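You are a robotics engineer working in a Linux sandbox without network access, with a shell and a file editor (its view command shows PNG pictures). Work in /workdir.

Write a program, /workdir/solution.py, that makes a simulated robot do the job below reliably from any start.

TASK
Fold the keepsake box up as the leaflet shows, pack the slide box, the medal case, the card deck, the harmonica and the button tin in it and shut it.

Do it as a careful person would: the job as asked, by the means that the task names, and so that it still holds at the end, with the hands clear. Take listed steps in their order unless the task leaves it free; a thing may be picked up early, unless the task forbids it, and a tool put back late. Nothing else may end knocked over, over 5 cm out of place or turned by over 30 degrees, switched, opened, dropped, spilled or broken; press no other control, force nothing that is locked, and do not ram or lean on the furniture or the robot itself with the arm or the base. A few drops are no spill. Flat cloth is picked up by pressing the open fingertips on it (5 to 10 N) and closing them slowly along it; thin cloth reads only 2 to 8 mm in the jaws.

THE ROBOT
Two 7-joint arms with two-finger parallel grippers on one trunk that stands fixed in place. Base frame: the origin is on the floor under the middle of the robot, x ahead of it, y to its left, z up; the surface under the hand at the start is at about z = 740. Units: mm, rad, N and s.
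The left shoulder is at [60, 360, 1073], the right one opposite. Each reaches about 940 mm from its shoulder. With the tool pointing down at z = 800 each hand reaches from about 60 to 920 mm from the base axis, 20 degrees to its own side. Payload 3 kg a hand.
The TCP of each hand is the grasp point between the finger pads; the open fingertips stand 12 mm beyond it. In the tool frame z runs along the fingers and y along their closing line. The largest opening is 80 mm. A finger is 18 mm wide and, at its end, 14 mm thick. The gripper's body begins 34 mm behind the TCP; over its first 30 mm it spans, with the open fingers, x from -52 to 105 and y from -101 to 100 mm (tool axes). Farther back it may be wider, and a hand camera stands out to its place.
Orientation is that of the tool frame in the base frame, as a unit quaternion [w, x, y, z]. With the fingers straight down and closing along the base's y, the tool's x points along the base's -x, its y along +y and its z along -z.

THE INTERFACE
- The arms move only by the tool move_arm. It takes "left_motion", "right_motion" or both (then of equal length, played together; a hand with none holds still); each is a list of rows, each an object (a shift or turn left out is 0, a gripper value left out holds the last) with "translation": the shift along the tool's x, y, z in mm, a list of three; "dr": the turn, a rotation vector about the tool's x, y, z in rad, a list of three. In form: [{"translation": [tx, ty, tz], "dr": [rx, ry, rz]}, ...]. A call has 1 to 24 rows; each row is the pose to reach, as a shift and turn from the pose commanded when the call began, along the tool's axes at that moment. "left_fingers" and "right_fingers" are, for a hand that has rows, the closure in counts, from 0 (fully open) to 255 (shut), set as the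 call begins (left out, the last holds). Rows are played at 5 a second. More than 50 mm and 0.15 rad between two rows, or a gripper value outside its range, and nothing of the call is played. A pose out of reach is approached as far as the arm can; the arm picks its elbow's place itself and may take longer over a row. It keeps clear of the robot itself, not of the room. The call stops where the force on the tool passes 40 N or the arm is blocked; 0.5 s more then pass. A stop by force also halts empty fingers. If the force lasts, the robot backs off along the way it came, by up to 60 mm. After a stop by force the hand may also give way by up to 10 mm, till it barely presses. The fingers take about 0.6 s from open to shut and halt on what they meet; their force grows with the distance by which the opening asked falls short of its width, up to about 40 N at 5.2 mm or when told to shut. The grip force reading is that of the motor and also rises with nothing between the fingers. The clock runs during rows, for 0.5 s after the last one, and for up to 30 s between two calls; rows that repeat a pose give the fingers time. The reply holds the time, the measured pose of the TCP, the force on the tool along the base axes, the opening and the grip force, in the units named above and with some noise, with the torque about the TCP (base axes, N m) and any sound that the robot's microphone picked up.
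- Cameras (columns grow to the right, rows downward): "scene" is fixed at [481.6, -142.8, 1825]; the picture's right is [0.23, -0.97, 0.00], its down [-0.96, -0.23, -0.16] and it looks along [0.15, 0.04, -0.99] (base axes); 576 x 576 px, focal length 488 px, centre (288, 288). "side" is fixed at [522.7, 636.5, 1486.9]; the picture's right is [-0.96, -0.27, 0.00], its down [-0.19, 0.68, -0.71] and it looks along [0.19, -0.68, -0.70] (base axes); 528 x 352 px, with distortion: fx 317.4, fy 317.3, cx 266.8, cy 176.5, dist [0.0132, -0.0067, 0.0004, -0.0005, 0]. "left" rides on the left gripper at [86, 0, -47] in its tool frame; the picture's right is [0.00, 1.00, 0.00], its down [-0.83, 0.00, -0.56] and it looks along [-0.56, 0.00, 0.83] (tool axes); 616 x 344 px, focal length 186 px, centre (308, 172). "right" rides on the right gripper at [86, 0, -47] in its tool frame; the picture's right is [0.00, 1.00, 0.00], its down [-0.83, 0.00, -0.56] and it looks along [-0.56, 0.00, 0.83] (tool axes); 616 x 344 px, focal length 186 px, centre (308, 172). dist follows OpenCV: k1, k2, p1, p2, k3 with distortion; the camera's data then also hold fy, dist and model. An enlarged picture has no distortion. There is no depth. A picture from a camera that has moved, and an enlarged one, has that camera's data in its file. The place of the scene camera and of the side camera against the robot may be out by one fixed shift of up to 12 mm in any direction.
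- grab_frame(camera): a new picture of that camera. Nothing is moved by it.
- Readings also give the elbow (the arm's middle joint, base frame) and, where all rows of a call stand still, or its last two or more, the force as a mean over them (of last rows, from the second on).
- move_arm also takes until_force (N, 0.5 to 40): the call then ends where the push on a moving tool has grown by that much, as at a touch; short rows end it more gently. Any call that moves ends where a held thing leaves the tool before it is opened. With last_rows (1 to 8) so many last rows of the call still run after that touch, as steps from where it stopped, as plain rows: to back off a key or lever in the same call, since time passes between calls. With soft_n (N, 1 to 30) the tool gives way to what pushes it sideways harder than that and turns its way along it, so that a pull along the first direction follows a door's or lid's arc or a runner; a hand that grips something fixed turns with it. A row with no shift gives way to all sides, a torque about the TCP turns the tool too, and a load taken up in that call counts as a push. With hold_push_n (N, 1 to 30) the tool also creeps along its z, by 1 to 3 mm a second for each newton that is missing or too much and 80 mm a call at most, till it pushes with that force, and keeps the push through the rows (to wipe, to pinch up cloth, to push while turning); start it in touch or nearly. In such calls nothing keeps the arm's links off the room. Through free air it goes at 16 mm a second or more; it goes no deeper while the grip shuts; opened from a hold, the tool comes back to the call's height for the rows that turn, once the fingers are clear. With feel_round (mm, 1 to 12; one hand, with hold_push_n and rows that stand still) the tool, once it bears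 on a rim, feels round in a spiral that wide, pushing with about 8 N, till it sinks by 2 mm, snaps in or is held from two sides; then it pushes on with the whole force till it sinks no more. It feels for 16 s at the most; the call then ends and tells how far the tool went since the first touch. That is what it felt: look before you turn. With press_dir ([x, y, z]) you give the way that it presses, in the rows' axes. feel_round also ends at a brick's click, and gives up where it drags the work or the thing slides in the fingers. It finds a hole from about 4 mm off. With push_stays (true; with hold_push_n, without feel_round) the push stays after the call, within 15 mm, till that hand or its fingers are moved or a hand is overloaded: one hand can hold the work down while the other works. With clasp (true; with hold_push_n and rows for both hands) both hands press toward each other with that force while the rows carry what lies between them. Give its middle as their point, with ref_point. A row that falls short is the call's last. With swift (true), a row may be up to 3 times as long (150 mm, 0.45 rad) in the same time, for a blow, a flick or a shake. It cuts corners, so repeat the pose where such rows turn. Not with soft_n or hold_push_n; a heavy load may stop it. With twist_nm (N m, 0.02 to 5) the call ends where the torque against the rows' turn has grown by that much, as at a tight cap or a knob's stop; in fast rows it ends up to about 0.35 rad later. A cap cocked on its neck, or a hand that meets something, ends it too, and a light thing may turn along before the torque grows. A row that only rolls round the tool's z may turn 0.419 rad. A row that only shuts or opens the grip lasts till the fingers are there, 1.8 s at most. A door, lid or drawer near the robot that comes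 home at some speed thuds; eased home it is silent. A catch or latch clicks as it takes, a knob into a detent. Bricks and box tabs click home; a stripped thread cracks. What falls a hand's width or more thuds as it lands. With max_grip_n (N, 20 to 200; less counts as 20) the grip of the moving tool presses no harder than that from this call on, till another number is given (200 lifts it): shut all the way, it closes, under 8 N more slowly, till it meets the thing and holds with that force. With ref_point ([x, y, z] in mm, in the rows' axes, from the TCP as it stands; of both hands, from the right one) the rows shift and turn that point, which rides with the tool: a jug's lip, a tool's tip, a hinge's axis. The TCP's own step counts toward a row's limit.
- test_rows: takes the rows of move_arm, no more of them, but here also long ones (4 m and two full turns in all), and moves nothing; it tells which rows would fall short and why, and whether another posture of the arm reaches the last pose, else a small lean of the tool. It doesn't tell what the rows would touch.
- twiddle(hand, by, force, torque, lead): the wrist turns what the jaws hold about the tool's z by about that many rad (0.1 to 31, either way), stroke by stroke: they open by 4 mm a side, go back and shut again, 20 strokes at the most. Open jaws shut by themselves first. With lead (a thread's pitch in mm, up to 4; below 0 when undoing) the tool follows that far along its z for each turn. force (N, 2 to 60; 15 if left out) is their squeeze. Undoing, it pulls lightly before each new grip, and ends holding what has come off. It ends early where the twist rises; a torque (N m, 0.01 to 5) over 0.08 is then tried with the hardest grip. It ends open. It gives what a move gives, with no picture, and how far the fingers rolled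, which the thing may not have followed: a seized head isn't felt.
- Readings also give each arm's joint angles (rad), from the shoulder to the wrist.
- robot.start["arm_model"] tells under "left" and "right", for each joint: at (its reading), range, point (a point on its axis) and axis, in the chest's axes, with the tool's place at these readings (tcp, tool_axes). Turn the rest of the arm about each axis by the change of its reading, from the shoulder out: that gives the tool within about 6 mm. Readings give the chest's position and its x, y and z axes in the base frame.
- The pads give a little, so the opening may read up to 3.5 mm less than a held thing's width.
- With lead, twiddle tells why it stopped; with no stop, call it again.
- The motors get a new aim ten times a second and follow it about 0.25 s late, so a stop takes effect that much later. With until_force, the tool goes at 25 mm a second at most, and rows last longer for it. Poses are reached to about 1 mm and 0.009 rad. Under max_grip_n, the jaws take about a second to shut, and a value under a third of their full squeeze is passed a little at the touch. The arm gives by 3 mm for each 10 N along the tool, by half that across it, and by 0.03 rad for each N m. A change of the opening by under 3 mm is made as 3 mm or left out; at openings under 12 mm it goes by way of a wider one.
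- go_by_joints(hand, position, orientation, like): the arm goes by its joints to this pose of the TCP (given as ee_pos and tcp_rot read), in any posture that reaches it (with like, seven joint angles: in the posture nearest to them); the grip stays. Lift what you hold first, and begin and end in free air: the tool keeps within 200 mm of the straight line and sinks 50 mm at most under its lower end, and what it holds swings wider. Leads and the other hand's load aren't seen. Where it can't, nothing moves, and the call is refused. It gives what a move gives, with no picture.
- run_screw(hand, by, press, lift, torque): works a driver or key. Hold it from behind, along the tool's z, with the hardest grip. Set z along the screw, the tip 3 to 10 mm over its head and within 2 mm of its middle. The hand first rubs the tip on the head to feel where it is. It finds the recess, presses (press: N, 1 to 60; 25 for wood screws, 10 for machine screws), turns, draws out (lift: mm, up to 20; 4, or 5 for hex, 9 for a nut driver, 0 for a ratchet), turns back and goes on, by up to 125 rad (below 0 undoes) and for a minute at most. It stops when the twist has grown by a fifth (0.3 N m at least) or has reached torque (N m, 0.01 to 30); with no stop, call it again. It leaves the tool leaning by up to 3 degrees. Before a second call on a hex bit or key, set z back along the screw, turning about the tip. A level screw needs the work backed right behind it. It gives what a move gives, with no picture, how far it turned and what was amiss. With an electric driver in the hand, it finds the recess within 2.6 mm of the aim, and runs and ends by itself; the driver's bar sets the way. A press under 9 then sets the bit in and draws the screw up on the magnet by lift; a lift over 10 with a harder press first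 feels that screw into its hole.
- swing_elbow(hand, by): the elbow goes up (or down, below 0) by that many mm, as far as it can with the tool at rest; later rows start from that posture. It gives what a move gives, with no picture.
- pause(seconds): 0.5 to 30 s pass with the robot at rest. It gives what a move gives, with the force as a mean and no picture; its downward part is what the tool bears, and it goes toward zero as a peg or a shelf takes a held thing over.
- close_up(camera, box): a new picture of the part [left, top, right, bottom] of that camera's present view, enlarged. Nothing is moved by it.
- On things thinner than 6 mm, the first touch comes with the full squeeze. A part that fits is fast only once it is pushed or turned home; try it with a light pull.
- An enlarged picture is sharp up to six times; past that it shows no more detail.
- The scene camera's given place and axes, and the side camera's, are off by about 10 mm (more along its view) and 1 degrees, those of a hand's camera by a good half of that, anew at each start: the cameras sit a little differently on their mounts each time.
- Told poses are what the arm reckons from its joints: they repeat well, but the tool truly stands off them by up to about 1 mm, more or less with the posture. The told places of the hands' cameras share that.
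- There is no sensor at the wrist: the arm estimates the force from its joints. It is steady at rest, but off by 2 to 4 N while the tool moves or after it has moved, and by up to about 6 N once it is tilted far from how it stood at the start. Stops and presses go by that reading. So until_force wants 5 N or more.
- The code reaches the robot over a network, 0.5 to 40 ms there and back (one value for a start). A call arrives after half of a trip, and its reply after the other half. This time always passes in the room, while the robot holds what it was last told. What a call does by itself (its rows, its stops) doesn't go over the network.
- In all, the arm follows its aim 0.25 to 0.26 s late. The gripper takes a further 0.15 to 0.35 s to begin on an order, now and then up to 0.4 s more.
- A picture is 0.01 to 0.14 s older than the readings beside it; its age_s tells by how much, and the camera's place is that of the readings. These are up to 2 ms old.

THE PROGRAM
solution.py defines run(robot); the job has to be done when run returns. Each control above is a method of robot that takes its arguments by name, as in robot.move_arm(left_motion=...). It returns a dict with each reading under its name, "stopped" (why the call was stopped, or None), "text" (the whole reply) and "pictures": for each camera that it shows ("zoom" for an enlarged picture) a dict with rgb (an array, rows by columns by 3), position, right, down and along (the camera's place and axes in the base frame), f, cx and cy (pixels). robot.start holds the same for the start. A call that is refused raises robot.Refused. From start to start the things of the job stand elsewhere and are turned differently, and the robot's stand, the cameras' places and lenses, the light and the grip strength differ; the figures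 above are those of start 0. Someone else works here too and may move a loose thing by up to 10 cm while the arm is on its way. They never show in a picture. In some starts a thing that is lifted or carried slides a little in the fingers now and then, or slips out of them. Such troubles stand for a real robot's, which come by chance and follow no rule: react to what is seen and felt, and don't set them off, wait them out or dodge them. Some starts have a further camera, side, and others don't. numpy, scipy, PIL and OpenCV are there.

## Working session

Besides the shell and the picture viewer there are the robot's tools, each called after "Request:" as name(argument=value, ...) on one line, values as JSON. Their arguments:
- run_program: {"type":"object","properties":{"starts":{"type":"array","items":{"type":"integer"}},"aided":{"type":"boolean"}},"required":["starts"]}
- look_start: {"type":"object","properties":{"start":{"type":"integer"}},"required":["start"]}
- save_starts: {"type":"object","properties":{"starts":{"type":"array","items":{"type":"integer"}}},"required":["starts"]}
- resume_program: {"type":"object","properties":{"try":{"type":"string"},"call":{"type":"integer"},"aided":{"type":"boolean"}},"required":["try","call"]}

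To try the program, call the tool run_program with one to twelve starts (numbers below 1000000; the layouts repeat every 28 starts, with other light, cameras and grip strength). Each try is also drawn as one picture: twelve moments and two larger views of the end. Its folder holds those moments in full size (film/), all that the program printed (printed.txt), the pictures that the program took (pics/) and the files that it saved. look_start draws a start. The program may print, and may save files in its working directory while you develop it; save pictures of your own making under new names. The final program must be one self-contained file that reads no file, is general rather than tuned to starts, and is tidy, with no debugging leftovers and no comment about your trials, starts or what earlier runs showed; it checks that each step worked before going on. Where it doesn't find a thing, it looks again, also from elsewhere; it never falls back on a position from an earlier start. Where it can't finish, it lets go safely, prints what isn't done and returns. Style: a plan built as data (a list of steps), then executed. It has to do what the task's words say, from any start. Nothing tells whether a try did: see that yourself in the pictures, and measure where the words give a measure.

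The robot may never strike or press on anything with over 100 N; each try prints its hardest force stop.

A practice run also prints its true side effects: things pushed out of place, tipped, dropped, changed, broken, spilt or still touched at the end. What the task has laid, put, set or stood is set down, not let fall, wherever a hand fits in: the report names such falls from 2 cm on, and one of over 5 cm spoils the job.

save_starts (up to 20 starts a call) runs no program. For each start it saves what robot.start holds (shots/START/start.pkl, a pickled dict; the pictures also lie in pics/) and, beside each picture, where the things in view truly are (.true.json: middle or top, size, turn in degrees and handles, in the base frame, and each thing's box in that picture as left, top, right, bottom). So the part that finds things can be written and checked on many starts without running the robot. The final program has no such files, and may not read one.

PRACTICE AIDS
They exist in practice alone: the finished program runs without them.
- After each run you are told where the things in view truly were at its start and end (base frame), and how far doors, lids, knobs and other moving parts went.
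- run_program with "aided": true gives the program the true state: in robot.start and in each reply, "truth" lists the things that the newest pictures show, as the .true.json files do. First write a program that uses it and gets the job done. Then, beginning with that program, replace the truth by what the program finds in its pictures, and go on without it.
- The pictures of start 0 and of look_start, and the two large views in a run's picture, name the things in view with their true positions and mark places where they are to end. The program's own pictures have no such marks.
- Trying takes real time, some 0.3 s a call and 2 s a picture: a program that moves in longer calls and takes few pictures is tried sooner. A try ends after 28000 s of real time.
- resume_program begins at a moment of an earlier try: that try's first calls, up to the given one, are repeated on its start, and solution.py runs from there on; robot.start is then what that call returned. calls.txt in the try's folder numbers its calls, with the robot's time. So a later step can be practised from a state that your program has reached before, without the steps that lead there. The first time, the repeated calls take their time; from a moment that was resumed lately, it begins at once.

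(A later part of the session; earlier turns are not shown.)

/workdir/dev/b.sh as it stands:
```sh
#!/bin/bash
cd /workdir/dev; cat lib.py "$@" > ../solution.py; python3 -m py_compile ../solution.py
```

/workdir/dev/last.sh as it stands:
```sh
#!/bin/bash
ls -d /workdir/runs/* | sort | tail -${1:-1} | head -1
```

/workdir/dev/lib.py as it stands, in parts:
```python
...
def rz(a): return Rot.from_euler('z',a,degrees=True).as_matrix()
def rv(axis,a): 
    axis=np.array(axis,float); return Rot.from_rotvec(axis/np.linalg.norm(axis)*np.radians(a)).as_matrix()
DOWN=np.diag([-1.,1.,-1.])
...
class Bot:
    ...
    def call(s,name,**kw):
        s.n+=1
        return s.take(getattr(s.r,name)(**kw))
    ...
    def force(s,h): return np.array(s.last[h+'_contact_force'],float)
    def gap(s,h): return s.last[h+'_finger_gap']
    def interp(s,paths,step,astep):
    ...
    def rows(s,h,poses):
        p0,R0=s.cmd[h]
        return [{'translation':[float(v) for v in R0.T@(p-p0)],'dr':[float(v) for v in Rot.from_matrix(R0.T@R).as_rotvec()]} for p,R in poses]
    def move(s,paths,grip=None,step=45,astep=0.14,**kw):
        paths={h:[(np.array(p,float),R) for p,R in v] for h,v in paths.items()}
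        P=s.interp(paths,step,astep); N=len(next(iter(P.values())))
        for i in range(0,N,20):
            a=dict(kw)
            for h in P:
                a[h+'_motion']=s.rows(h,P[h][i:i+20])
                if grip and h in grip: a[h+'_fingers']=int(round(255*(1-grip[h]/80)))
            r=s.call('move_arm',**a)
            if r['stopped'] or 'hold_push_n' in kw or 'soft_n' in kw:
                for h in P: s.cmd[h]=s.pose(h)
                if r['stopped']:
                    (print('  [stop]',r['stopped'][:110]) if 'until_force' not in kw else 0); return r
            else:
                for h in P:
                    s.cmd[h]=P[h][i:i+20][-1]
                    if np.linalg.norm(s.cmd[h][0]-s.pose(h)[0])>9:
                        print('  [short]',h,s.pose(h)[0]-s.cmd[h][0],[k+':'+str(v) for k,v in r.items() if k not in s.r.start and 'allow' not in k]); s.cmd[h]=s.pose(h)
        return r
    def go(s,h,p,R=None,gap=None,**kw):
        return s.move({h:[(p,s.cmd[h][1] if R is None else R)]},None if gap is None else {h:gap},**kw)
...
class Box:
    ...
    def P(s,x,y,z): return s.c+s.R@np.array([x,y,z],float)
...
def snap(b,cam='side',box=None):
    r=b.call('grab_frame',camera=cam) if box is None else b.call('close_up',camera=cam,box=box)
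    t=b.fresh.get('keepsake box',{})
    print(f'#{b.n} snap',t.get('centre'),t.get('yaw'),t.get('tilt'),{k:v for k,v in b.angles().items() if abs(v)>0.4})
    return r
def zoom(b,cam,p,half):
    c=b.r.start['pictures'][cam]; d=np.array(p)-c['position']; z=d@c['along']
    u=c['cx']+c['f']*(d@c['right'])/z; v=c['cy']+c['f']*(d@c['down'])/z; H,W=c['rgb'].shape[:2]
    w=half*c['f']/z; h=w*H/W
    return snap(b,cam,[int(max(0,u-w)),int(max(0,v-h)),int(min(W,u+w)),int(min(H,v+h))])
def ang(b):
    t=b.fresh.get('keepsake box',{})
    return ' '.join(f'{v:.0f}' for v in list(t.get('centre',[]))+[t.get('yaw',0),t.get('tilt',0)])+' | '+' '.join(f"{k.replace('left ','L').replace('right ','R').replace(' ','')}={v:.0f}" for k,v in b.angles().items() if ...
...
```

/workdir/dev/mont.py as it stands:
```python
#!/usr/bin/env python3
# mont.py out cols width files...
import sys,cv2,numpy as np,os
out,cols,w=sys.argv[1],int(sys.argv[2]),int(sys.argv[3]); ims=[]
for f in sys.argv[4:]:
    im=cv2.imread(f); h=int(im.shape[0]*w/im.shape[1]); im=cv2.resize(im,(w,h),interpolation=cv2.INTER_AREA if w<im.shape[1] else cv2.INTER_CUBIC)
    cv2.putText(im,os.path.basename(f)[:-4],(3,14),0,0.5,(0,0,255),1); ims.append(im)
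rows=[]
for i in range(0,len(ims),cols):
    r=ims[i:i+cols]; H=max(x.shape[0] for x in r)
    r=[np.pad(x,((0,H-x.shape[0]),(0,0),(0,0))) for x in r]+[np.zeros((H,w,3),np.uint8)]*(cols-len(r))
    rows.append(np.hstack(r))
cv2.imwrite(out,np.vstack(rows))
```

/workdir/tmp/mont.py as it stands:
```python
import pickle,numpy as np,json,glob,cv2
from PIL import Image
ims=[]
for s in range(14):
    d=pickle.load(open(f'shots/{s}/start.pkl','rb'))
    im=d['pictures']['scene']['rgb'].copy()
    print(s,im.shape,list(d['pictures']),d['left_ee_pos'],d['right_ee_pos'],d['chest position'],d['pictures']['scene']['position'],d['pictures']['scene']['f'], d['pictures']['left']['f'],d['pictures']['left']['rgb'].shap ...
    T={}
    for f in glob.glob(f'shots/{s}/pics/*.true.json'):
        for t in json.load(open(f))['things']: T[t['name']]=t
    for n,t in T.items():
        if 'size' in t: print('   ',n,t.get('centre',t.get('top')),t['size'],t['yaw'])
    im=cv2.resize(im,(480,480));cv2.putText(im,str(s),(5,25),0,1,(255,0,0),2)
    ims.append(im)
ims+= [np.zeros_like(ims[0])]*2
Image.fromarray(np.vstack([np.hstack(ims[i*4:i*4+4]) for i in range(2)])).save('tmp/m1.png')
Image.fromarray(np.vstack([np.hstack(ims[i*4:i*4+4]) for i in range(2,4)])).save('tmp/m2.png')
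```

View /workdir/start0/pics/000_scene.png

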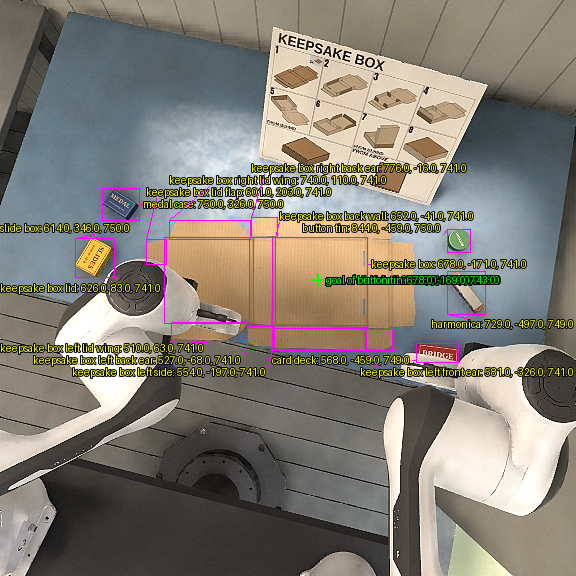

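View /workdir/start0/pics/000_side.png

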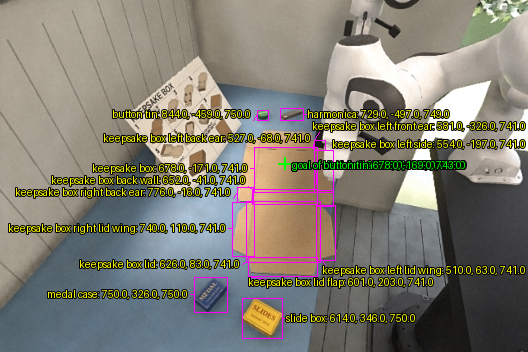

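```bash
cd /workdir && cat dev/e3.py; cat dev/e2.py; ls runs/017_start5 runs/017_start5/pics runs/002_start0/pics; python3 -c "
import json
d=json.load(open('shots/10/pics/000_scene.true.json'))
for t in (d if isinstance(d,list) else d.get('things',d)): print(t)
"
```

```text
def run(robot):
    b=Bot(robot); snap(b,'right'); B=Box(b)
    cur=[40]
    def T(a,r,R):
        a=np.radians(a); u=np.array([-np.cos(a),0,np.sin(a)]); n=np.array([-np.sin(a),0,-np.cos(a)])
        q=np.array([-101.6,-90,1.5])+r*u+1.5*n
        return B.P(*q)-R@np.array([-8.75,0,12])
    def sweep(aa,quiet=False):
        for a in aa:
            P=[]
            for x in np.linspace(cur[0],a,int(abs(a-cur[0])/12)+2)[1:]:
                Ra=B.R@rv([1,0,0],0)@rv([0,1,0],min(-10,-30+max(0,x-10)*0.3))@DOWN
                P.append((T(x,40,Ra),Ra))
            cur[0]=a
            r=b.move({'right':P+P[-1:]});line(b,a,'right')
            if r['stopped']: raise SystemExit
    sweep([25,95,25,95])
    b.call('pause',seconds=20);line(b,'pause','right')
    sweep([25,120,40,135,50,150,60,165,70,175,70,175])
    b.call('pause',seconds=20);line(b,'pause','right')
    sweep([70])
    b.call('pause',seconds=30);line(b,'pause','right')
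    snap(b,'right')
def run(robot):
    b=Bot(robot); B=Box(b); O=B.O(0)
    OL=B.R@rv([1,0,0],-20)@rz(-90)@DOWN
    b.move({'left':[(B.P(20,100,120),OL)],'right':[(B.P(-170,-60,120),O)]},{'left':80,'right':0})
    b.move({'left':[(B.P(20,40,25),OL)],'right':[(B.P(-170,-60,25),O)]})
    b.go('left',B.P(20,40,19));press(b,'left',25)
    snap(b,'right')
    for name,R,off,gap in (('xface',O,[-9,0,12],0),('xface8',B.R@rv([0,1,0],-8)@rz(0)@DOWN,[-9,0,12],0),('pad',B.R@rv([0,1,0],-4)@rz(90)@DOWN,[0,-40,12],80)):
        c=b.fresh['keepsake box']['centre'];B.c[:2]=c[:2]
        off=np.array(off,float)
        if name=='pad': off[1]=-40*np.sign((B.R.T@R)[0,1])
        zz={'xface':0.3,'xface8':2.5,'pad':1.0}[name]
        T=lambda x,z:B.P(-x,-70,z)-R@off
        b.go('right',T(160,20),R,gap=gap)
        b.go('right',T(158,zz));line(b,name,'right')
        for x in (152,150,148,146):
            b.go('right',T(x,zz));line(b,x,'right')
        for a in (3,6,12,20):
            r_=146-101.6
            b.go('right',T(101.6+r_*np.cos(np.radians(a)),zz+r_*np.sin(np.radians(a))));line(b,a,'right')
        snap(b,'right')
        b.go('right',T(165,20));line(b,'rel','right');b.st('','left')
runs/002_start0/pics:
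000_left.json
000_left.png
000_right.json
000_right.png
000_scene.json
000_scene.png
000_side.json
000_side.png
001_zoom.json
001_zoom.png
002_zoom.json
002_zoom.png
003_zoom.json
003_zoom.png
004_zoom.json
004_zoom.png
005_zoom.json
005_zoom.png
006_zoom.json
006_zoom.png
007_zoom.json
007_zoom.png
008_zoom.json
008_zoom.png

runs/017_start5:
calls.txt
film
film.png
pics
printed.txt
solution.py

runs/017_start5/pics:
048_right.json
048_right.png
{'name': 'keepsake box', 'centre': [622.0, -43.0, 741.0], 'size': [203.0, 213.0, 3.0], 'yaw': -4.0, 'tilt': 0, 'foot_top_z': [740.0, 743.0], 'box': [212, 212, 328, 325]}
{'name': 'slide box', 'centre': [656.0, 464.0, 750.0], 'size': [75.0, 54.0, 21.0], 'yaw': 52.0, 'tilt': 0, 'foot_top_z': [740.0, 761.0], 'box': [54, 167, 84, 203]}
{'name': 'keepsake box inside', 'top': [622.0, -42.0, 743.0], 'size': [176.0, 176.0], 'yaw': -4.0}
{'name': 'medal case', 'centre': [811.0, 419.0, 750.0], 'size': [70.0, 44.0, 20.0], 'yaw': -10.0, 'tilt': 0, 'foot_top_z': [740.0, 760.0], 'box': [98, 116, 130, 151]}
{'name': 'card deck', 'centre': [537.0, -503.0, 749.0], 'size': [88.0, 56.0, 18.0], 'yaw': -175.0, 'tilt': 0, 'foot_top_z': [740.0, 758.0], 'box': [448, 346, 463, 385]}
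{'name': 'harmonica', 'centre': [652.0, -360.0, 749.0], 'size': [100.0, 27.0, 19.0], 'yaw': 114.0, 'tilt': 0, 'foot_top_z': [740.0, 759.0], 'box': [380, 289, 424, 305]}
{'name': 'button tin', 'centre': [883.0, -291.0, 750.0], 'size': [50.0, 50.0, 20.0], 'yaw': -138.0, 'tilt': 0, 'foot_top_z': [740.0, 760.0], 'box': [392, 186, 414, 208]}
{'name': 'keepsake box inner wall', 'centre': [607.0, -232.0, 741.0], 'handles': [[606.0, -250.0, 741.0]], 'moves': 'turns', 'axis': [-1.0, 0.08, 0.0], 'pivot': [609.0, -207.0, 741.0], 'now': 0.0, 'shut_open': [90.0, 0.0], 'box': [319, 256, 369, 337]}
{'name': 'keepsake box left front ear', 'centre': [485.0, -166.0, 741.0], 'handles': [[494.0, -189.0, 741.0]], 'moves': 'turns', 'axis': [-1.0, 0.08, 0.0], 'pivot': [487.0, -137.0, 741.0], 'now': -0.0, 'shut_open': [90.0, 0.0], 'box': [287, 325, 317, 350]}
{'name': 'keepsake box wall top', 'centre': [610.0, -204.0, 741.0], 'moves': 'turns', 'axis': [-1.0, 0.08, 0.0], 'pivot': [610.0, -201.0, 741.0], 'now': -0.0, 'shut_open': [90.0, 0.0], 'box': [317, 255, 350, 333]}
{'name': 'keepsake box left back ear', 'centre': [505.0, 97.0, 741.0], 'handles': [[517.0, 119.0, 741.0]], 'moves': 'turns', 'axis': [1.0, -0.08, 0.0], 'pivot': [502.0, 69.0, 741.0], 'now': 0.0, 'shut_open': [90.0, 0.0], 'box': [184, 282, 213, 309]}
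{'name': 'keepsake box back wall', 'centre': [632.0, 88.0, 741.0], 'moves': 'turns', 'axis': [1.0, -0.08, 0.0], 'pivot': [630.0, 63.0, 741.0], 'now': -0.0, 'shut_open': [90.0, 0.0], 'box': [192, 204, 246, 289]}
{'name': 'keepsake box front wall', 'centre': [612.0, -175.0, 741.0], 'moves': 'turns', 'axis': [-1.0, 0.08, 0.0], 'pivot': [614.0, -150.0, 741.0], 'now': -0.0, 'shut_open': [90.0, 0.0], 'box': [296, 246, 349, 333]}
{'name': 'keepsake box left lid wing', 'centre': [524.0, 227.0, 741.0], 'handles': [[511.0, 240.0, 741.0]], 'moves': 'turns', 'axis': [0.08, 1.0, 0.0], 'pivot': [544.0, 222.0, 741.0], 'now': 0.0, 'shut_open': [90.0, 0.0], 'box': [144, 259, 190, 287]}
{'name': 'keepsake box lid', 'centre': [641.0, 215.0, 741.0], 'moves': 'turns', 'axis': [1.0, -0.08, 0.0], 'pivot': [634.0, 114.0, 741.0], 'now': 0.0, 'shut_open': [90.0, 0.0], 'box': [128, 174, 226, 279]}
{'name': 'keepsake box left side', 'centre': [495.0, -34.0, 741.0], 'moves': 'turns', 'axis': [0.08, 1.0, 0.0], 'pivot': [520.0, -36.0, 741.0], 'now': 0.0, 'shut_open': [90.0, 0.0], 'box': [204, 290, 295, 344]}
```

```bash
cd /workdir && python3 dev/mont.py tmp/m.png 3 520 runs/002_start0/pics/00[1-8]_zoom.png; python3 -c "
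from PIL import Image
import glob
for f in sorted(glob.glob('runs/002_start0/pics/*zoom.png')): print(f,Image.open(f).size)"
```

```text
runs/002_start0/pics/001_zoom.png (576, 576)
runs/002_start0/pics/002_zoom.png (576, 576)
runs/002_start0/pics/003_zoom.png (576, 576)
runs/002_start0/pics/004_zoom.png (576, 576)
runs/002_start0/pics/005_zoom.png (576, 576)
runs/002_start0/pics/006_zoom.png (576, 576)
runs/002_start0/pics/007_zoom.png (576, 576)
runs/002_start0/pics/008_zoom.png (576, 576)
```

View /workdir/tmp/m.png

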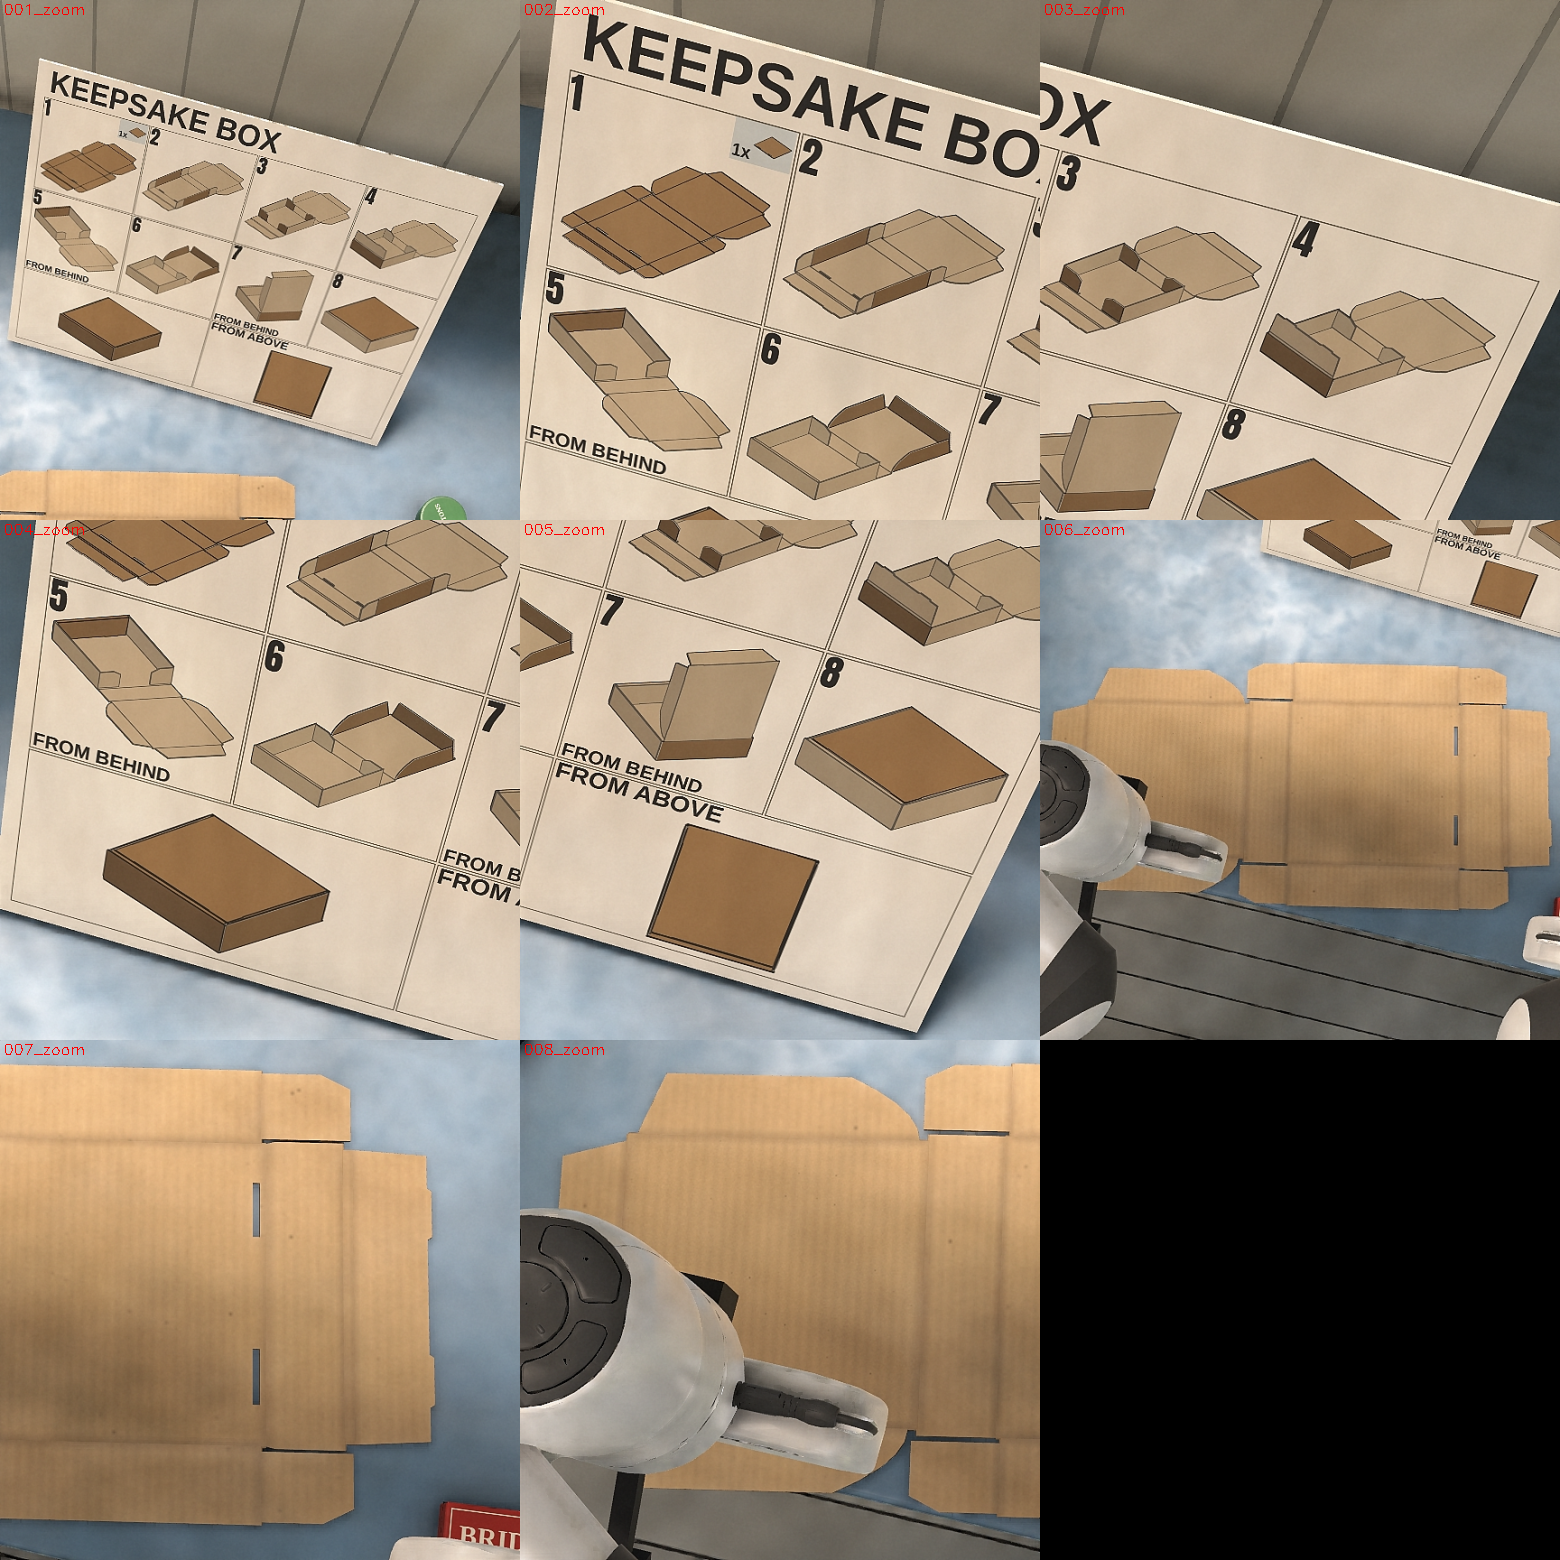

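```bash
cd /workdir && ls shots/*/pics/000_side.png | tr '\n' ' '; cat > dev/e6.py <<'EOF'
class Hinge:
    def __init__(s,B,o,udir,sign):
        s.o=B.P(o[0],o[1],0); s.u=B.R@np.array([udir[0],udir[1],0.]); s.sign=sign
        y=s.u*sign; z=np.array([0,0,-1.]); s.R0=np.array([np.cross(y,z),y,z]).T
        s.ax=np.cross(s.u,[0,0,1.])
    def R(s,h): return rv(s.ax,h)@s.R0
    def pose(s,D,g,h,z=3):
        R=s.R(h); corner=np.array([0,-s.sign*(g/2+13.5),11.7])
        return s.o-s.u*D+np.array([0,0,z])-R@corner,R
def vd(b,h): return [float(v) for v in b.cmd[h][1].T@np.array([0,0,-1.])]
def rep(b,tag,h):
    print(f'#{b.n} {tag} z{b.pose(h)[0][2]-740:.1f} F',b.force(h),'T',np.round(b.last[h+'_wrist_torque'],2).tolist(),f'g{b.gap(h):.1f} gf{b.last[h+"_finger_force"]:.0f}',ang(b))
def run(robot):
    b=Bot(robot); B=Box(b); h='right'
    H=Hinge(B,(-101.6,0),(-1,0),1)
    print(H.R0)
    b.move({'left':[(B.P(-100,260,70),B.R@rv([1,0,0],-40)@rz(90)@DOWN)],h:[H.pose(38,80,0,120)]})
    snap(b,'right')
    b.move({h:[H.pose(38,80,0,8)]})
    b.move({h:[b.cmd[h]]*8},hold_push_n=28,press_dir=vd(b,h));rep(b,'press',h)
    b.move({h:[b.cmd[h]]*4},{h:0},hold_push_n=28,press_dir=vd(b,h),max_grip_n=20);rep(b,'shut',h)
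    for t in (5,10,20,30):
        g=b.gap(h); p,R=b.cmd[h]; c=np.array([0,-(g/2+13.5),11.7]); q=p+R@c
        b.move({h:[(q-H.R(t)@c,H.R(t))]},astep=0.04,hold_push_n=28,press_dir=vd(b,h));rep(b,t,h)
    b.call('close_up',camera='left',box=[208,100,408,300])
    snap(b,'right')
    b.move({h:[b.cmd[h]]*4},{h:80});rep(b,'open',h)
    b.go(h,b.cmd[h][0]+[0,0,60]);rep(b,'up',h)
EOF
dev/b.sh dev/e6.py
```

```text
shots/0/pics/000_side.png shots/1/pics/000_side.png shots/10/pics/000_side.png shots/11/pics/000_side.png shots/12/pics/000_side.png shots/13/pics/000_side.png shots/2/pics/000_side.png shots/28/pics/000_side.png shots/29/pics/000_side.png shots/3/pics/000_side.png shots/30/pics/000_side.png shots/31/pics/000_side.png shots/32/pics/000_side.png shots/33/pics/000_side.png shots/34/pics/000_side.png shots/35/pics/000_side.png shots/36/pics/000_side.png shots/37/pics/000_side.png shots/38/pics/000_side.png shots/39/pics/000_side.png shots/4/pics/000_side.png shots/40/pics/000_side.png shots/41/pics/000_side.png shots/5/pics/000_side.png shots/6/pics/000_side.png shots/7/pics/000_side.png shots/8/pics/000_side.png shots/9/pics/000_side.png cat: dev/e6.py: No such file or directory
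```

Request:
run_program(starts=[10], aided=true)

```text
start 10: the program crashed; ended at 0 s after 0 calls; force stops 0; side effects: none; picture: runs/018_start10/film.png
truly, at the start (base frame, mm): keepsake box middle [622.0, -43.0, 741.0], turned -4.0 degrees; slide box middle [656.0, 464.0, 750.0], turned 52.0 degrees; keepsake box inside top [622.0, -42.0, 743.0], turned -4.0 degrees; medal case middle [811.0, 419.0, 750.0], turned -10.0 degrees; card deck middle [537.0, -503.0, 749.0], turned -175.0 degrees; harmonica middle [652.0, -360.0, 749.0], turned 114.0 degrees; button tin middle [883.0, -291.0, 750.0], turned -138.0 degrees; keepsake box inner wall middle [607.0, -232.0, 741.0], turned to 0.0 degrees (shut 90.0, open 0.0); keepsake box left front ear middle [485.0, -166.0, 741.0], turned to -0.0 degrees (shut 90.0, open 0.0); keepsake box wall top middle [610.0, -204.0, 741.0], turned to -0.0 degrees (shut 90.0, open 0.0); keepsake box left back ear middle [505.0, 97.0, 741.0], turned to 0.0 degrees (shut 90.0, open 0.0); keepsake box back wall middle [632.0, 88.0, 741.0], turned to -0.0 degrees (shut 90.0, open 0.0); keepsake box front wall middle [612.0, -175.0, 741.0], turned to -0.0 degrees (shut 90.0, open 0.0); keepsake box left lid wing middle [524.0, 227.0, 741.0], turned to 0.0 degrees (shut 90.0, open 0.0); keepsake box lid middle [641.0, 215.0, 741.0], turned to 0.0 degrees (shut 90.0, open 0.0); keepsake box left side middle [495.0, -34.0, 741.0], turned to 0.0 degrees (shut 90.0, open 0.0)
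truly, at the end (base frame, mm): keepsake box middle [622.0, -43.0, 741.0], turned -4.0 degrees; slide box middle [656.0, 464.0, 750.0], turned 52.0 degrees; keepsake box inside top [622.0, -42.0, 743.0], turned -4.0 degrees; medal case middle [811.0, 419.0, 750.0], turned -10.0 degrees; card deck middle [537.0, -503.0, 749.0], turned -175.0 degrees; harmonica middle [652.0, -360.0, 749.0], turned 114.0 degrees; button tin middle [883.0, -291.0, 750.0], turned -138.0 degrees; keepsake box inner wall middle [607.0, -232.0, 741.0], turned to 0.0 degrees (shut 90.0, open 0.0); keepsake box left front ear middle [485.0, -166.0, 741.0], turned to -0.0 degrees (shut 90.0, open 0.0); keepsake box wall top middle [610.0, -204.0, 741.0], turned to -0.0 degrees (shut 90.0, open 0.0); keepsake box left back ear middle [505.0, 97.0, 741.0], turned to 0.0 degrees (shut 90.0, open 0.0); keepsake box back wall middle [632.0, 88.0, 741.0], turned to -0.0 degrees (shut 90.0, open 0.0); keepsake box front wall middle [612.0, -175.0, 741.0], turned to -0.0 degrees (shut 90.0, open 0.0); keepsake box left lid wing middle [524.0, 227.0, 741.0], turned to 0.0 degrees (shut 90.0, open 0.0); keepsake box lid middle [641.0, 215.0, 741.0], turned to 0.0 degrees (shut 90.0, open 0.0); keepsake box left side middle [495.0, -34.0, 741.0], turned to 0.0 degrees (shut 90.0, open 0.0)
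truly, parts that move: keepsake box inner wall turns from 90 (shut) to 0 (open) degrees: 0 at the start, 0 to 0 on the way, 0 at the end; keepsake box left front ear turns from 90 (shut) to 0 (open) degrees: -0 at the start, -0 to -0 on the way, -0 at the end; keepsake box wall top turns from 90 (shut) to 0 (open) degrees: -0 at the start, -0 to -0 on the way, -0 at the end; keepsake box left back ear turns from 90 (shut) to 0 (open) degrees: 0 at the start, 0 to 0 on the way, 0 at the end; keepsake box back wall turns from 90 (shut) to 0 (open) degrees: -0 at the start, -0 to -0 on the way, -0 at the end; keepsake box front wall turns from 90 (shut) to 0 (open) degrees: -0 at the start, -0 to -0 on the way, -0 at the end; keepsake box left lid wing turns from 90 (shut) to 0 (open) degrees: 0 at the start, 0 to 0 on the way, 0 at the end; keepsake box lid turns from 90 (shut) to 0 (open) degrees: 0 at the start, 0 to 0 on the way, 0 at the end
Traceback (most recent call last):
KeyError: 'run'
```

```bash
cd /workdir && cat dev/b.sh; dev/b.sh e6.py && grep -c "def run" solution.py
```

```text
#!/bin/bash
cd /workdir/dev; cat lib.py "$@" > ../solution.py; python3 -m py_compile ../solution.py
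1
```

Request:
run_program(starts=[10], aided=true)

```text
start 10: the program ran to its end; ended at 27 s after 13 calls; force stops 0; side effects: none; picture: runs/019_start10/film.png
truly, at the start (base frame, mm): keepsake box middle [622.0, -43.0, 741.0], turned -4.0 degrees; slide box middle [656.0, 464.0, 750.0], turned 52.0 degrees; keepsake box inside top [622.0, -42.0, 743.0], turned -4.0 degrees; medal case middle [811.0, 419.0, 750.0], turned -10.0 degrees; card deck middle [537.0, -503.0, 749.0], turned -175.0 degrees; harmonica middle [652.0, -360.0, 749.0], turned 114.0 degrees; button tin middle [883.0, -291.0, 750.0], turned -138.0 degrees; keepsake box inner wall middle [607.0, -232.0, 741.0], turned to 0.0 degrees (shut 90.0, open 0.0); keepsake box left front ear middle [485.0, -166.0, 741.0], turned to -0.0 degrees (shut 90.0, open 0.0); keepsake box wall top middle [610.0, -204.0, 741.0], turned to -0.0 degrees (shut 90.0, open 0.0); keepsake box left back ear middle [505.0, 97.0, 741.0], turned to 0.0 degrees (shut 90.0, open 0.0); keepsake box back wall middle [632.0, 88.0, 741.0], turned to -0.0 degrees (shut 90.0, open 0.0); keepsake box front wall middle [612.0, -175.0, 741.0], turned to -0.0 degrees (shut 90.0, open 0.0); keepsake box left lid wing middle [524.0, 227.0, 741.0], turned to 0.0 degrees (shut 90.0, open 0.0); keepsake box lid middle [641.0, 215.0, 741.0], turned to 0.0 degrees (shut 90.0, open 0.0); keepsake box left side middle [495.0, -34.0, 741.0], turned to 0.0 degrees (shut 90.0, open 0.0)
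truly, at the end (base frame, mm): keepsake box middle [624.0, -40.0, 742.0], turned -3.0 degrees; slide box middle [656.0, 464.0, 750.0], turned 52.0 degrees; keepsake box inside top [624.0, -39.0, 743.0], turned -3.0 degrees; medal case middle [811.0, 419.0, 750.0], turned -10.0 degrees; card deck middle [537.0, -503.0, 749.0], turned -175.0 degrees; harmonica middle [652.0, -360.0, 749.0], turned 114.0 degrees; button tin middle [883.0, -291.0, 750.0], turned -138.0 degrees; keepsake box left lid wing middle [521.0, 228.0, 742.0], turned to 0.0 degrees (shut 90.0, open 0.0); keepsake box left side middle [498.0, -34.0, 749.0], turned to 16.9 degrees (shut 90.0, open 0.0); keepsake box lid middle [638.0, 218.0, 741.0], turned to 0.0 degrees (shut 90.0, open 0.0); keepsake box left back ear middle [505.0, 98.0, 749.0], turned to 0.0 degrees (shut 90.0, open 0.0); keepsake box left front ear middle [491.0, -166.0, 749.0], turned to 0.0 degrees (shut 90.0, open 0.0); keepsake box lid flap middle [644.0, 341.0, 742.0], turned to 0.0 degrees (shut 90.0, open 0.0); keepsake box back wall middle [631.0, 92.0, 741.0], turned to -0.0 degrees (shut 90.0, open 0.0); keepsake box front wall middle [617.0, -173.0, 742.0], turned to 0.0 degrees (shut 90.0, open 0.0); keepsake box wall top middle [615.0, -201.0, 742.0], turned to 0.0 degrees (shut 90.0, open 0.0)
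truly, parts that move: keepsake box inner wall turns from 90 (shut) to 0 (open) degrees: 0 at the start, 0 to 0 on the way, 0 at the end; keepsake box left front ear turns from 90 (shut) to 0 (open) degrees: -0 at the start, -0 to -0 on the way, 0 at the end; keepsake box wall top turns from 90 (shut) to 0 (open) degrees: -0 at the start, -0 to -0 on the way, 0 at the end; keepsake box left back ear turns from 90 (shut) to 0 (open) degrees: 0 at the start, 0 to 0 on the way, 0 at the end; keepsake box back wall turns from 90 (shut) to 0 (open) degrees: -0 at the start, -0 to -0 on the way, -0 at the end; keepsake box front wall turns from 90 (shut) to 0 (open) degrees: -0 at the start, -0 to -0 on the way, 0 at the end; keepsake box left lid wing turns from 90 (shut) to 0 (open) degrees: 0 at the start, 0 to 0 on the way, 0 at the end; keepsake box lid turns from 90 (shut) to 0 (open) degrees: 0 at the start, 0 to 0 on the way, 0 at the end
[[-0.1 -1.   0. ]
 [-1.   0.1  0. ]
 [-0.   0.  -1. ]]
#2 snap [622.0, -43.0, 741.0] -4.0 0 {}
#4 press z13.6 F [-7.9 -6.3 29.8] T [-0.2, -0.62, -0.26] g78.8 gf0 623 -43 741 -4 0 | 
#5 shut z14.0 F [-5.5 -4.6 26.3] T [-0.23, -0.76, -0.28] g73.7 gf17 622 -42 741 -4 0 | 
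#6 5 z17.7 F [-8.5 -5.7 31.3] T [-0.23, -1.48, -0.55] g73.2 gf16 622 -42 741 -4 0 | Lside=8
#7 10 z21.6 F [-11.2  -5.5  31.6] T [-0.36, -1.66, -0.59] g72.6 gf18 622 -42 741 -4 0 | Lside=17
#8 20 z28.9 F [-7.7 -2.1 33.9] T [-0.55, -1.03, -0.49] g69.9 gf16 623 -42 741 -4 0 | Lside=34
#9 30 z27.5 F [4.5 2.6 8.9] T [0.01, -0.28, 0.33] g27.8 gf0 606 -41 742 -4 0 | Lside=17
#11 snap [604.0, -41.0, 741.0] -4.0 0 {'left side': 16.9}
  [short] right [-0.4  2.7  9.3] ['left_mean force:[-0.91, -0.74, -2.1]', 'right_mean force:[-8.62, 3.04, 22.95]']
#12 open z36.8 F [-9.   3.1 25.1] T [-0.19, -0.82, 0.16] g75.3 gf0 624 -38 741 -3 0 | Lside=17
  [short] right [ -2.1  -3.2 -17.2] []
#13 up z79.6 F [-1.   1.  -1.4] T [-0.02, -0.02, -0.07] g79.9 gf0 624 -40 742 -3 0 | Lside=17
```

```bash
cd /workdir && d=$(dev/last.sh); ls $d/pics $d/film; python3 dev/mont.py tmp/m.png 2 620 $d/pics/00[1-9]*.png $d/pics/01*.png 2>/dev/null || python3 dev/mont.py tmp/m.png 2 620 $d/pics/00[1-9]*.png
```

```text
/workdir/runs/019_start10/film:
00_0s.png
01_0s.png
02_6s.png
03_6s.png
04_13s.png
05_13s.png
06_19s.png
07_19s.png
08_26s.png
09_26s.png
10_27s.png
11_27s.png

/workdir/runs/019_start10/pics:
000_left.json
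000_left.png
000_right.json
000_right.png
000_scene.json
000_scene.png
000_side.json
000_side.png
002_right.json
002_right.png
013_zoom.json
013_zoom.png
014_right.json
014_right.png
```

View /workdir/tmp/m.png

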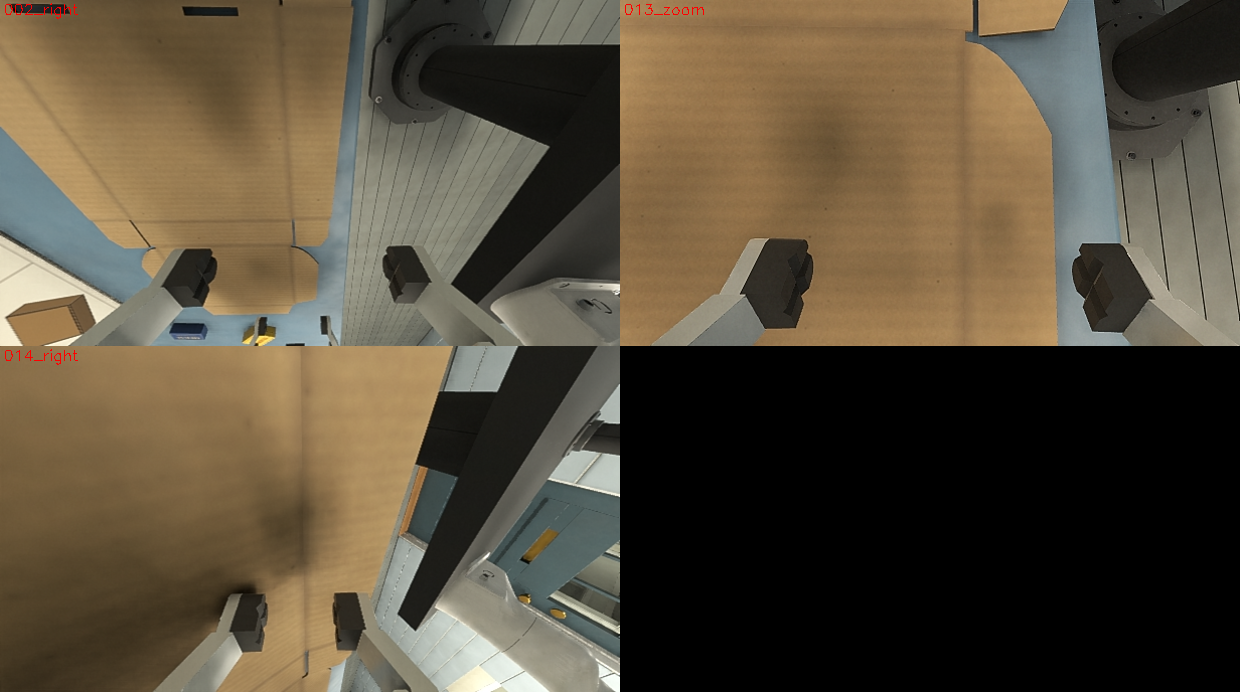

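```bash
cd /workdir
python3 - <<'EOF'
s=open('/workdir/dev/lib.py').read()
s=s.replace("""            if r['stopped'] or 'hold_push_n' in kw or 'soft_n' in kw:
""","""            if 'hold_push_n' in kw and not r['stopped']:
                for h in P: s.cmd[h]=P[h][i:i+20][-1]
            elif r['stopped'] or 'soft_n' in kw:
""")
s=s.replace("""    def go(s,h,""","""    def rise(s,h,d,gap=None,R=None,**kw):
        p,R0=s.cmd[h]; P=s.interp({h:[(p+np.array(d,float),R0 if R is None else R)]},45,0.14)[h]
        a={h+'_motion':s.rows(h,P+P[-1:])}
        if gap is not None: a[h+'_fingers']=int(round(255*(1-gap/80)))
        r=s.call('move_arm',**a,**kw); s.cmd[h]=s.pose(h)
        if r['stopped']: print('  [stop]',r['stopped'][:110])
        return r
    def go(s,h,""")
s+='''class Hinge:
    def __init__(s,B,o,udir,sign):
        s.o=B.P(o[0],o[1],0); s.u=B.R@np.array([udir[0],udir[1],0.]); s.sign=sign
        y=s.u*sign; z=np.array([0,0,-1.]); s.R0=np.array([np.cross(y,z),y,z]).T
        s.ax=np.cross(s.u,[0,0,1.])
    def R(s,h): return rv(s.ax,h)@s.R0
    def corner(s,g): return np.array([0,-s.sign*(g/2+13.5),11.7])
    def pose(s,D,g,h,z=3):
        R=s.R(h)
        return s.o-s.u*D+np.array([0,0,z])-R@s.corner(g),R
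def vd(b,h): return [float(v) for v in b.cmd[h][1].T@np.array([0,0,-1.])]
def rep(b,tag,h):
    print(f'#{b.n} {tag} z{b.pose(h)[0][2]-740:.1f} F',np.round(b.force(h)).astype(int),'T',np.round(b.last[h+'_wrist_torque'],1).tolist(),f'g{b.gap(h):.1f} gf{b.last[h+"_finger_force"]:.0f}',ang(b))
def hp(b,h,poses,n=28,gap=None,**kw):
    return b.move({h:poses},None if gap is None else {h:gap},hold_push_n=n,press_dir=vd(b,h),**kw)
'''
open('/workdir/dev/lib.py','w').write(s)
EOF
cat > dev/e6.py <<'EOF'
def run(robot):
    b=Bot(robot); B=Box(b); h='right'
    H=Hinge(B,(-101.6,0),(-1,0),1)
    b.move({'left':[(B.P(-100,230,75),B.R@rv([1,0,0],-35)@rz(-90)@DOWN)],h:[H.pose(38,80,0,120)]})
    snap(b,'right')
    def look(): b.call('close_up',camera='left',box=[228,110,388,230]); 
    def tilt(t,**kw):
        c=H.corner(b.gap(h)); p,R=b.cmd[h]; q=p+R@c
        hp(b,h,[(q-H.R(t)@c,H.R(t))],astep=0.06,**kw);rep(b,t,h)
    b.move({h:[H.pose(38,80,0,6)]})
    hp(b,h,[b.cmd[h]]*5);rep(b,'press',h)
    hp(b,h,[b.cmd[h]]*3,gap=0,max_grip_n=20);rep(b,'shut',h)
    tilt(20);look()
    b.rise(h,[0,0,25],gap=80);rep(b,'open',h)
    snap(b,'right');B=Box(b);H=Hinge(B,(-101.6,0),(-1,0),1)
    b.move({h:[H.pose(40,80,0,20),H.pose(40,80,0,6)]})
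    hp(b,h,[b.cmd[h]]*5);rep(b,'press',h)
    hp(b,h,[b.cmd[h]]*3,gap=0,max_grip_n=20);rep(b,'shut',h)
    look()
    for t in (10,20,27,33,38): tilt(t);look()
    hp(b,h,[b.cmd[h]]*5,gap=0,max_grip_n=40);rep(b,'shut',h);look()
    b.rise(h,[0,0,60],gap=80);rep(b,'up',h);look()
EOF
dev/b.sh e6.py
```

```text
(no output)
```

Request:
run_program(starts=[10], aided=true)

```text
start 10: the program ran to its end; ended at 24 s after 27 calls; force stops 4, the hardest at 43 N; side effects: none; picture: runs/020_start10/film.png
truly, at the start (base frame, mm): keepsake box middle [622.0, -43.0, 741.0], turned -4.0 degrees; slide box middle [656.0, 464.0, 750.0], turned 52.0 degrees; keepsake box inside top [622.0, -42.0, 743.0], turned -4.0 degrees; medal case middle [811.0, 419.0, 750.0], turned -10.0 degrees; card deck middle [537.0, -503.0, 749.0], turned -175.0 degrees; harmonica middle [652.0, -360.0, 749.0], turned 114.0 degrees; button tin middle [883.0, -291.0, 750.0], turned -138.0 degrees; keepsake box inner wall middle [607.0, -232.0, 741.0], turned to 0.0 degrees (shut 90.0, open 0.0); keepsake box left front ear middle [485.0, -166.0, 741.0], turned to -0.0 degrees (shut 90.0, open 0.0); keepsake box wall top middle [610.0, -204.0, 741.0], turned to -0.0 degrees (shut 90.0, open 0.0); keepsake box left back ear middle [505.0, 97.0, 741.0], turned to 0.0 degrees (shut 90.0, open 0.0); keepsake box back wall middle [632.0, 88.0, 741.0], turned to -0.0 degrees (shut 90.0, open 0.0); keepsake box front wall middle [612.0, -175.0, 741.0], turned to -0.0 degrees (shut 90.0, open 0.0); keepsake box left lid wing middle [524.0, 227.0, 741.0], turned to 0.0 degrees (shut 90.0, open 0.0); keepsake box lid middle [641.0, 215.0, 741.0], turned to 0.0 degrees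 (shut 90.0, open 0.0); keepsake box left side middle [495.0, -34.0, 741.0], turned to 0.0 degrees (shut 90.0, open 0.0)
truly, at the end (base frame, mm): keepsake box middle [637.0, -39.0, 742.0], turned -4.0 degrees; slide box middle [656.0, 464.0, 750.0], turned 52.0 degrees; keepsake box inside top [637.0, -37.0, 743.0], turned -4.0 degrees; medal case middle [811.0, 419.0, 750.0], turned -10.0 degrees; card deck middle [537.0, -503.0, 749.0], turned -175.0 degrees; harmonica middle [652.0, -360.0, 749.0], turned 114.0 degrees; button tin middle [883.0, -291.0, 750.0], turned -138.0 degrees; keepsake box left side middle [510.0, -30.0, 742.0], turned to 0.3 degrees (shut 90.0, open 0.0); keepsake box left lid wing middle [537.0, 231.0, 742.0], turned to 0.0 degrees (shut 90.0, open 0.0); keepsake box left back ear middle [518.0, 101.0, 742.0], turned to 0.1 degrees (shut 90.0, open 0.0); keepsake box lid middle [653.0, 220.0, 742.0], turned to -0.0 degrees (shut 90.0, open 0.0); keepsake box left front ear middle [501.0, -163.0, 742.0], turned to 0.1 degrees (shut 90.0, open 0.0); keepsake box back wall middle [645.0, 93.0, 742.0], turned to 0.0 degrees (shut 90.0, open 0.0); keepsake box front wall middle [628.0, -171.0, 742.0], turned to 0.0 degrees (shut 90.0, open 0.0); keepsake box wall top middle [626.0, -199.0, 742.0], turned to -0.0 degrees (shut 90.0, open 0.0); keepsake box lid flap middle [661.0, 342.0, 742.0], turned to 0.0 degrees (shut 90.0, open 0.0)
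truly, parts that move: keepsake box inner wall turns from 90 (shut) to 0 (open) degrees: 0 at the start, 0 to 0 on the way, 0 at the end; keepsake box left front ear turns from 90 (shut) to 0 (open) degrees: -0 at the start, -0 to 0.2 on the way, 0.1 at the end; keepsake box wall top turns from 90 (shut) to 0 (open) degrees: -0 at the start, -0 to -0 on the way, -0 at the end; keepsake box left back ear turns from 90 (shut) to 0 (open) degrees: 0 at the start, 0 to 0.1 on the way, 0.1 at the end; keepsake box back wall turns from 90 (shut) to 0 (open) degrees: -0 at the start, -0 to -0 on the way, 0 at the end; keepsake box front wall turns from 90 (shut) to 0 (open) degrees: -0 at the start, -0 to 0.1 on the way, 0 at the end; keepsake box left lid wing turns from 90 (shut) to 0 (open) degrees: 0 at the start, 0 to 0 on the way, 0 at the end; keepsake box lid turns from 90 (shut) to 0 (open) degrees: 0 at the start, 0 to 0 on the way, -0 at the end
#2 snap [622.0, -43.0, 741.0] -4.0 0 {}
#4 press z13.7 F [-8 -5 27] T [-0.3, -0.8, -0.2] g78.6 gf0 623 -43 741 -4 0 | 
  [stop] stopped in row 1 (right hand): the force on the tool passed its limit at 40 N (the readings are from after the
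#5 shut z14.0 F [ 0  1 -1] T [-0.3, 0.1, -0.0] g74.0 gf1 625 -43 742 -4 0 | 
  [stop] stopped in row 7 (right hand): the force on the tool passed its limit at 43 N (the readings are from after the
#6 20 z27.8 F [0 2 3] T [-0.2, -0.3, -0.2] g71.6 gf0 628 -42 741 -4 0 | 
#8 open z52.5 F [ 0  2 -1] T [0.1, 0.0, -0.2] g79.7 gf0 627 -42 741 -4 0 | 
#9 snap [627.0, -42.0, 741.0] -4.0 0 {}
#11 press z13.7 F [-8 -6 29] T [-0.0, -0.7, -0.5] g78.3 gf0 628 -41 741 -4 0 | 
  [stop] stopped in row 1 (right hand): the force on the tool passed its limit at 40 N (the readings are from after the
#12 shut z14.1 F [-1  0  0] T [-0.0, -0.2, -0.3] g70.5 gf0 632 -41 741 -4 0 | 
#14 10 z20.2 F [-6 -5 30] T [-0.3, -1.2, -0.4] g74.2 gf0 634 -40 741 -4 0 | 
#16 20 z26.8 F [-7 -5 36] T [-0.6, -1.2, -0.3] g72.6 gf0 634 -40 741 -4 0 | 
#18 27 z32.3 F [-6 -3 33] T [-0.6, -1.3, -0.4] g72.1 gf0 634 -40 741 -4 0 | 
#20 33 z36.1 F [-5 -3 34] T [-0.4, -1.0, -0.2] g71.3 gf0 634 -40 741 -4 0 | 
  [stop] stopped in row 2 (right hand): the force on the tool passed its limit at 40 N (the readings are from after the
#22 38 z41.7 F [0 2 6] T [-0.1, -0.1, -0.0] g75.3 gf0 638 -39 741 -4 0 | 
#24 shut z23.3 F [-5 -1 17] T [-0.0, -1.6, -0.2] g0.0 gf18 637 -39 741 -4 0 | 
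#26 up z75.1 F [ 0  2 -3] T [-0.3, 0.1, 0.1] g79.7 gf0 637 -39 742 -4 0 |
```

```bash
cd /workdir && python3 - <<'EOF'
s=open('/workdir/dev/lib.py').read()
s=s.replace("""def vd(b,h): return [float(v) for v in b.cmd[h][1].T@np.array([0,0,-1.])]""","""SH={'left':np.array([60,360,1073.]),'right':np.array([60,-360,1073.])}
def vd(b,h,k=0.15):
    d=SH[h]-b.cmd[h][0]; d[2]=0; d=k*d/np.linalg.norm(d)+[0,0,-1.]
    return [float(v) for v in b.cmd[h][1].T@d/np.linalg.norm(d)]""").replace("def hp(b,h,poses,n=28","def hp(b,h,poses,n=22")
open('/workdir/dev/lib.py','w').write(s)
EOF
sed -i 's/H.pose(38,80,0,6)/H.pose(39,80,0,4)/; s/H.pose(40,80,0,6)/H.pose(40,80,0,4)/; s/\[b.cmd\[h\]\]\*5);rep(b,.press/[b.cmd[h]]*7);rep(b,'"'"'press/' dev/e6.py; dev/b.sh e6.py
```

```text
(no output)
```

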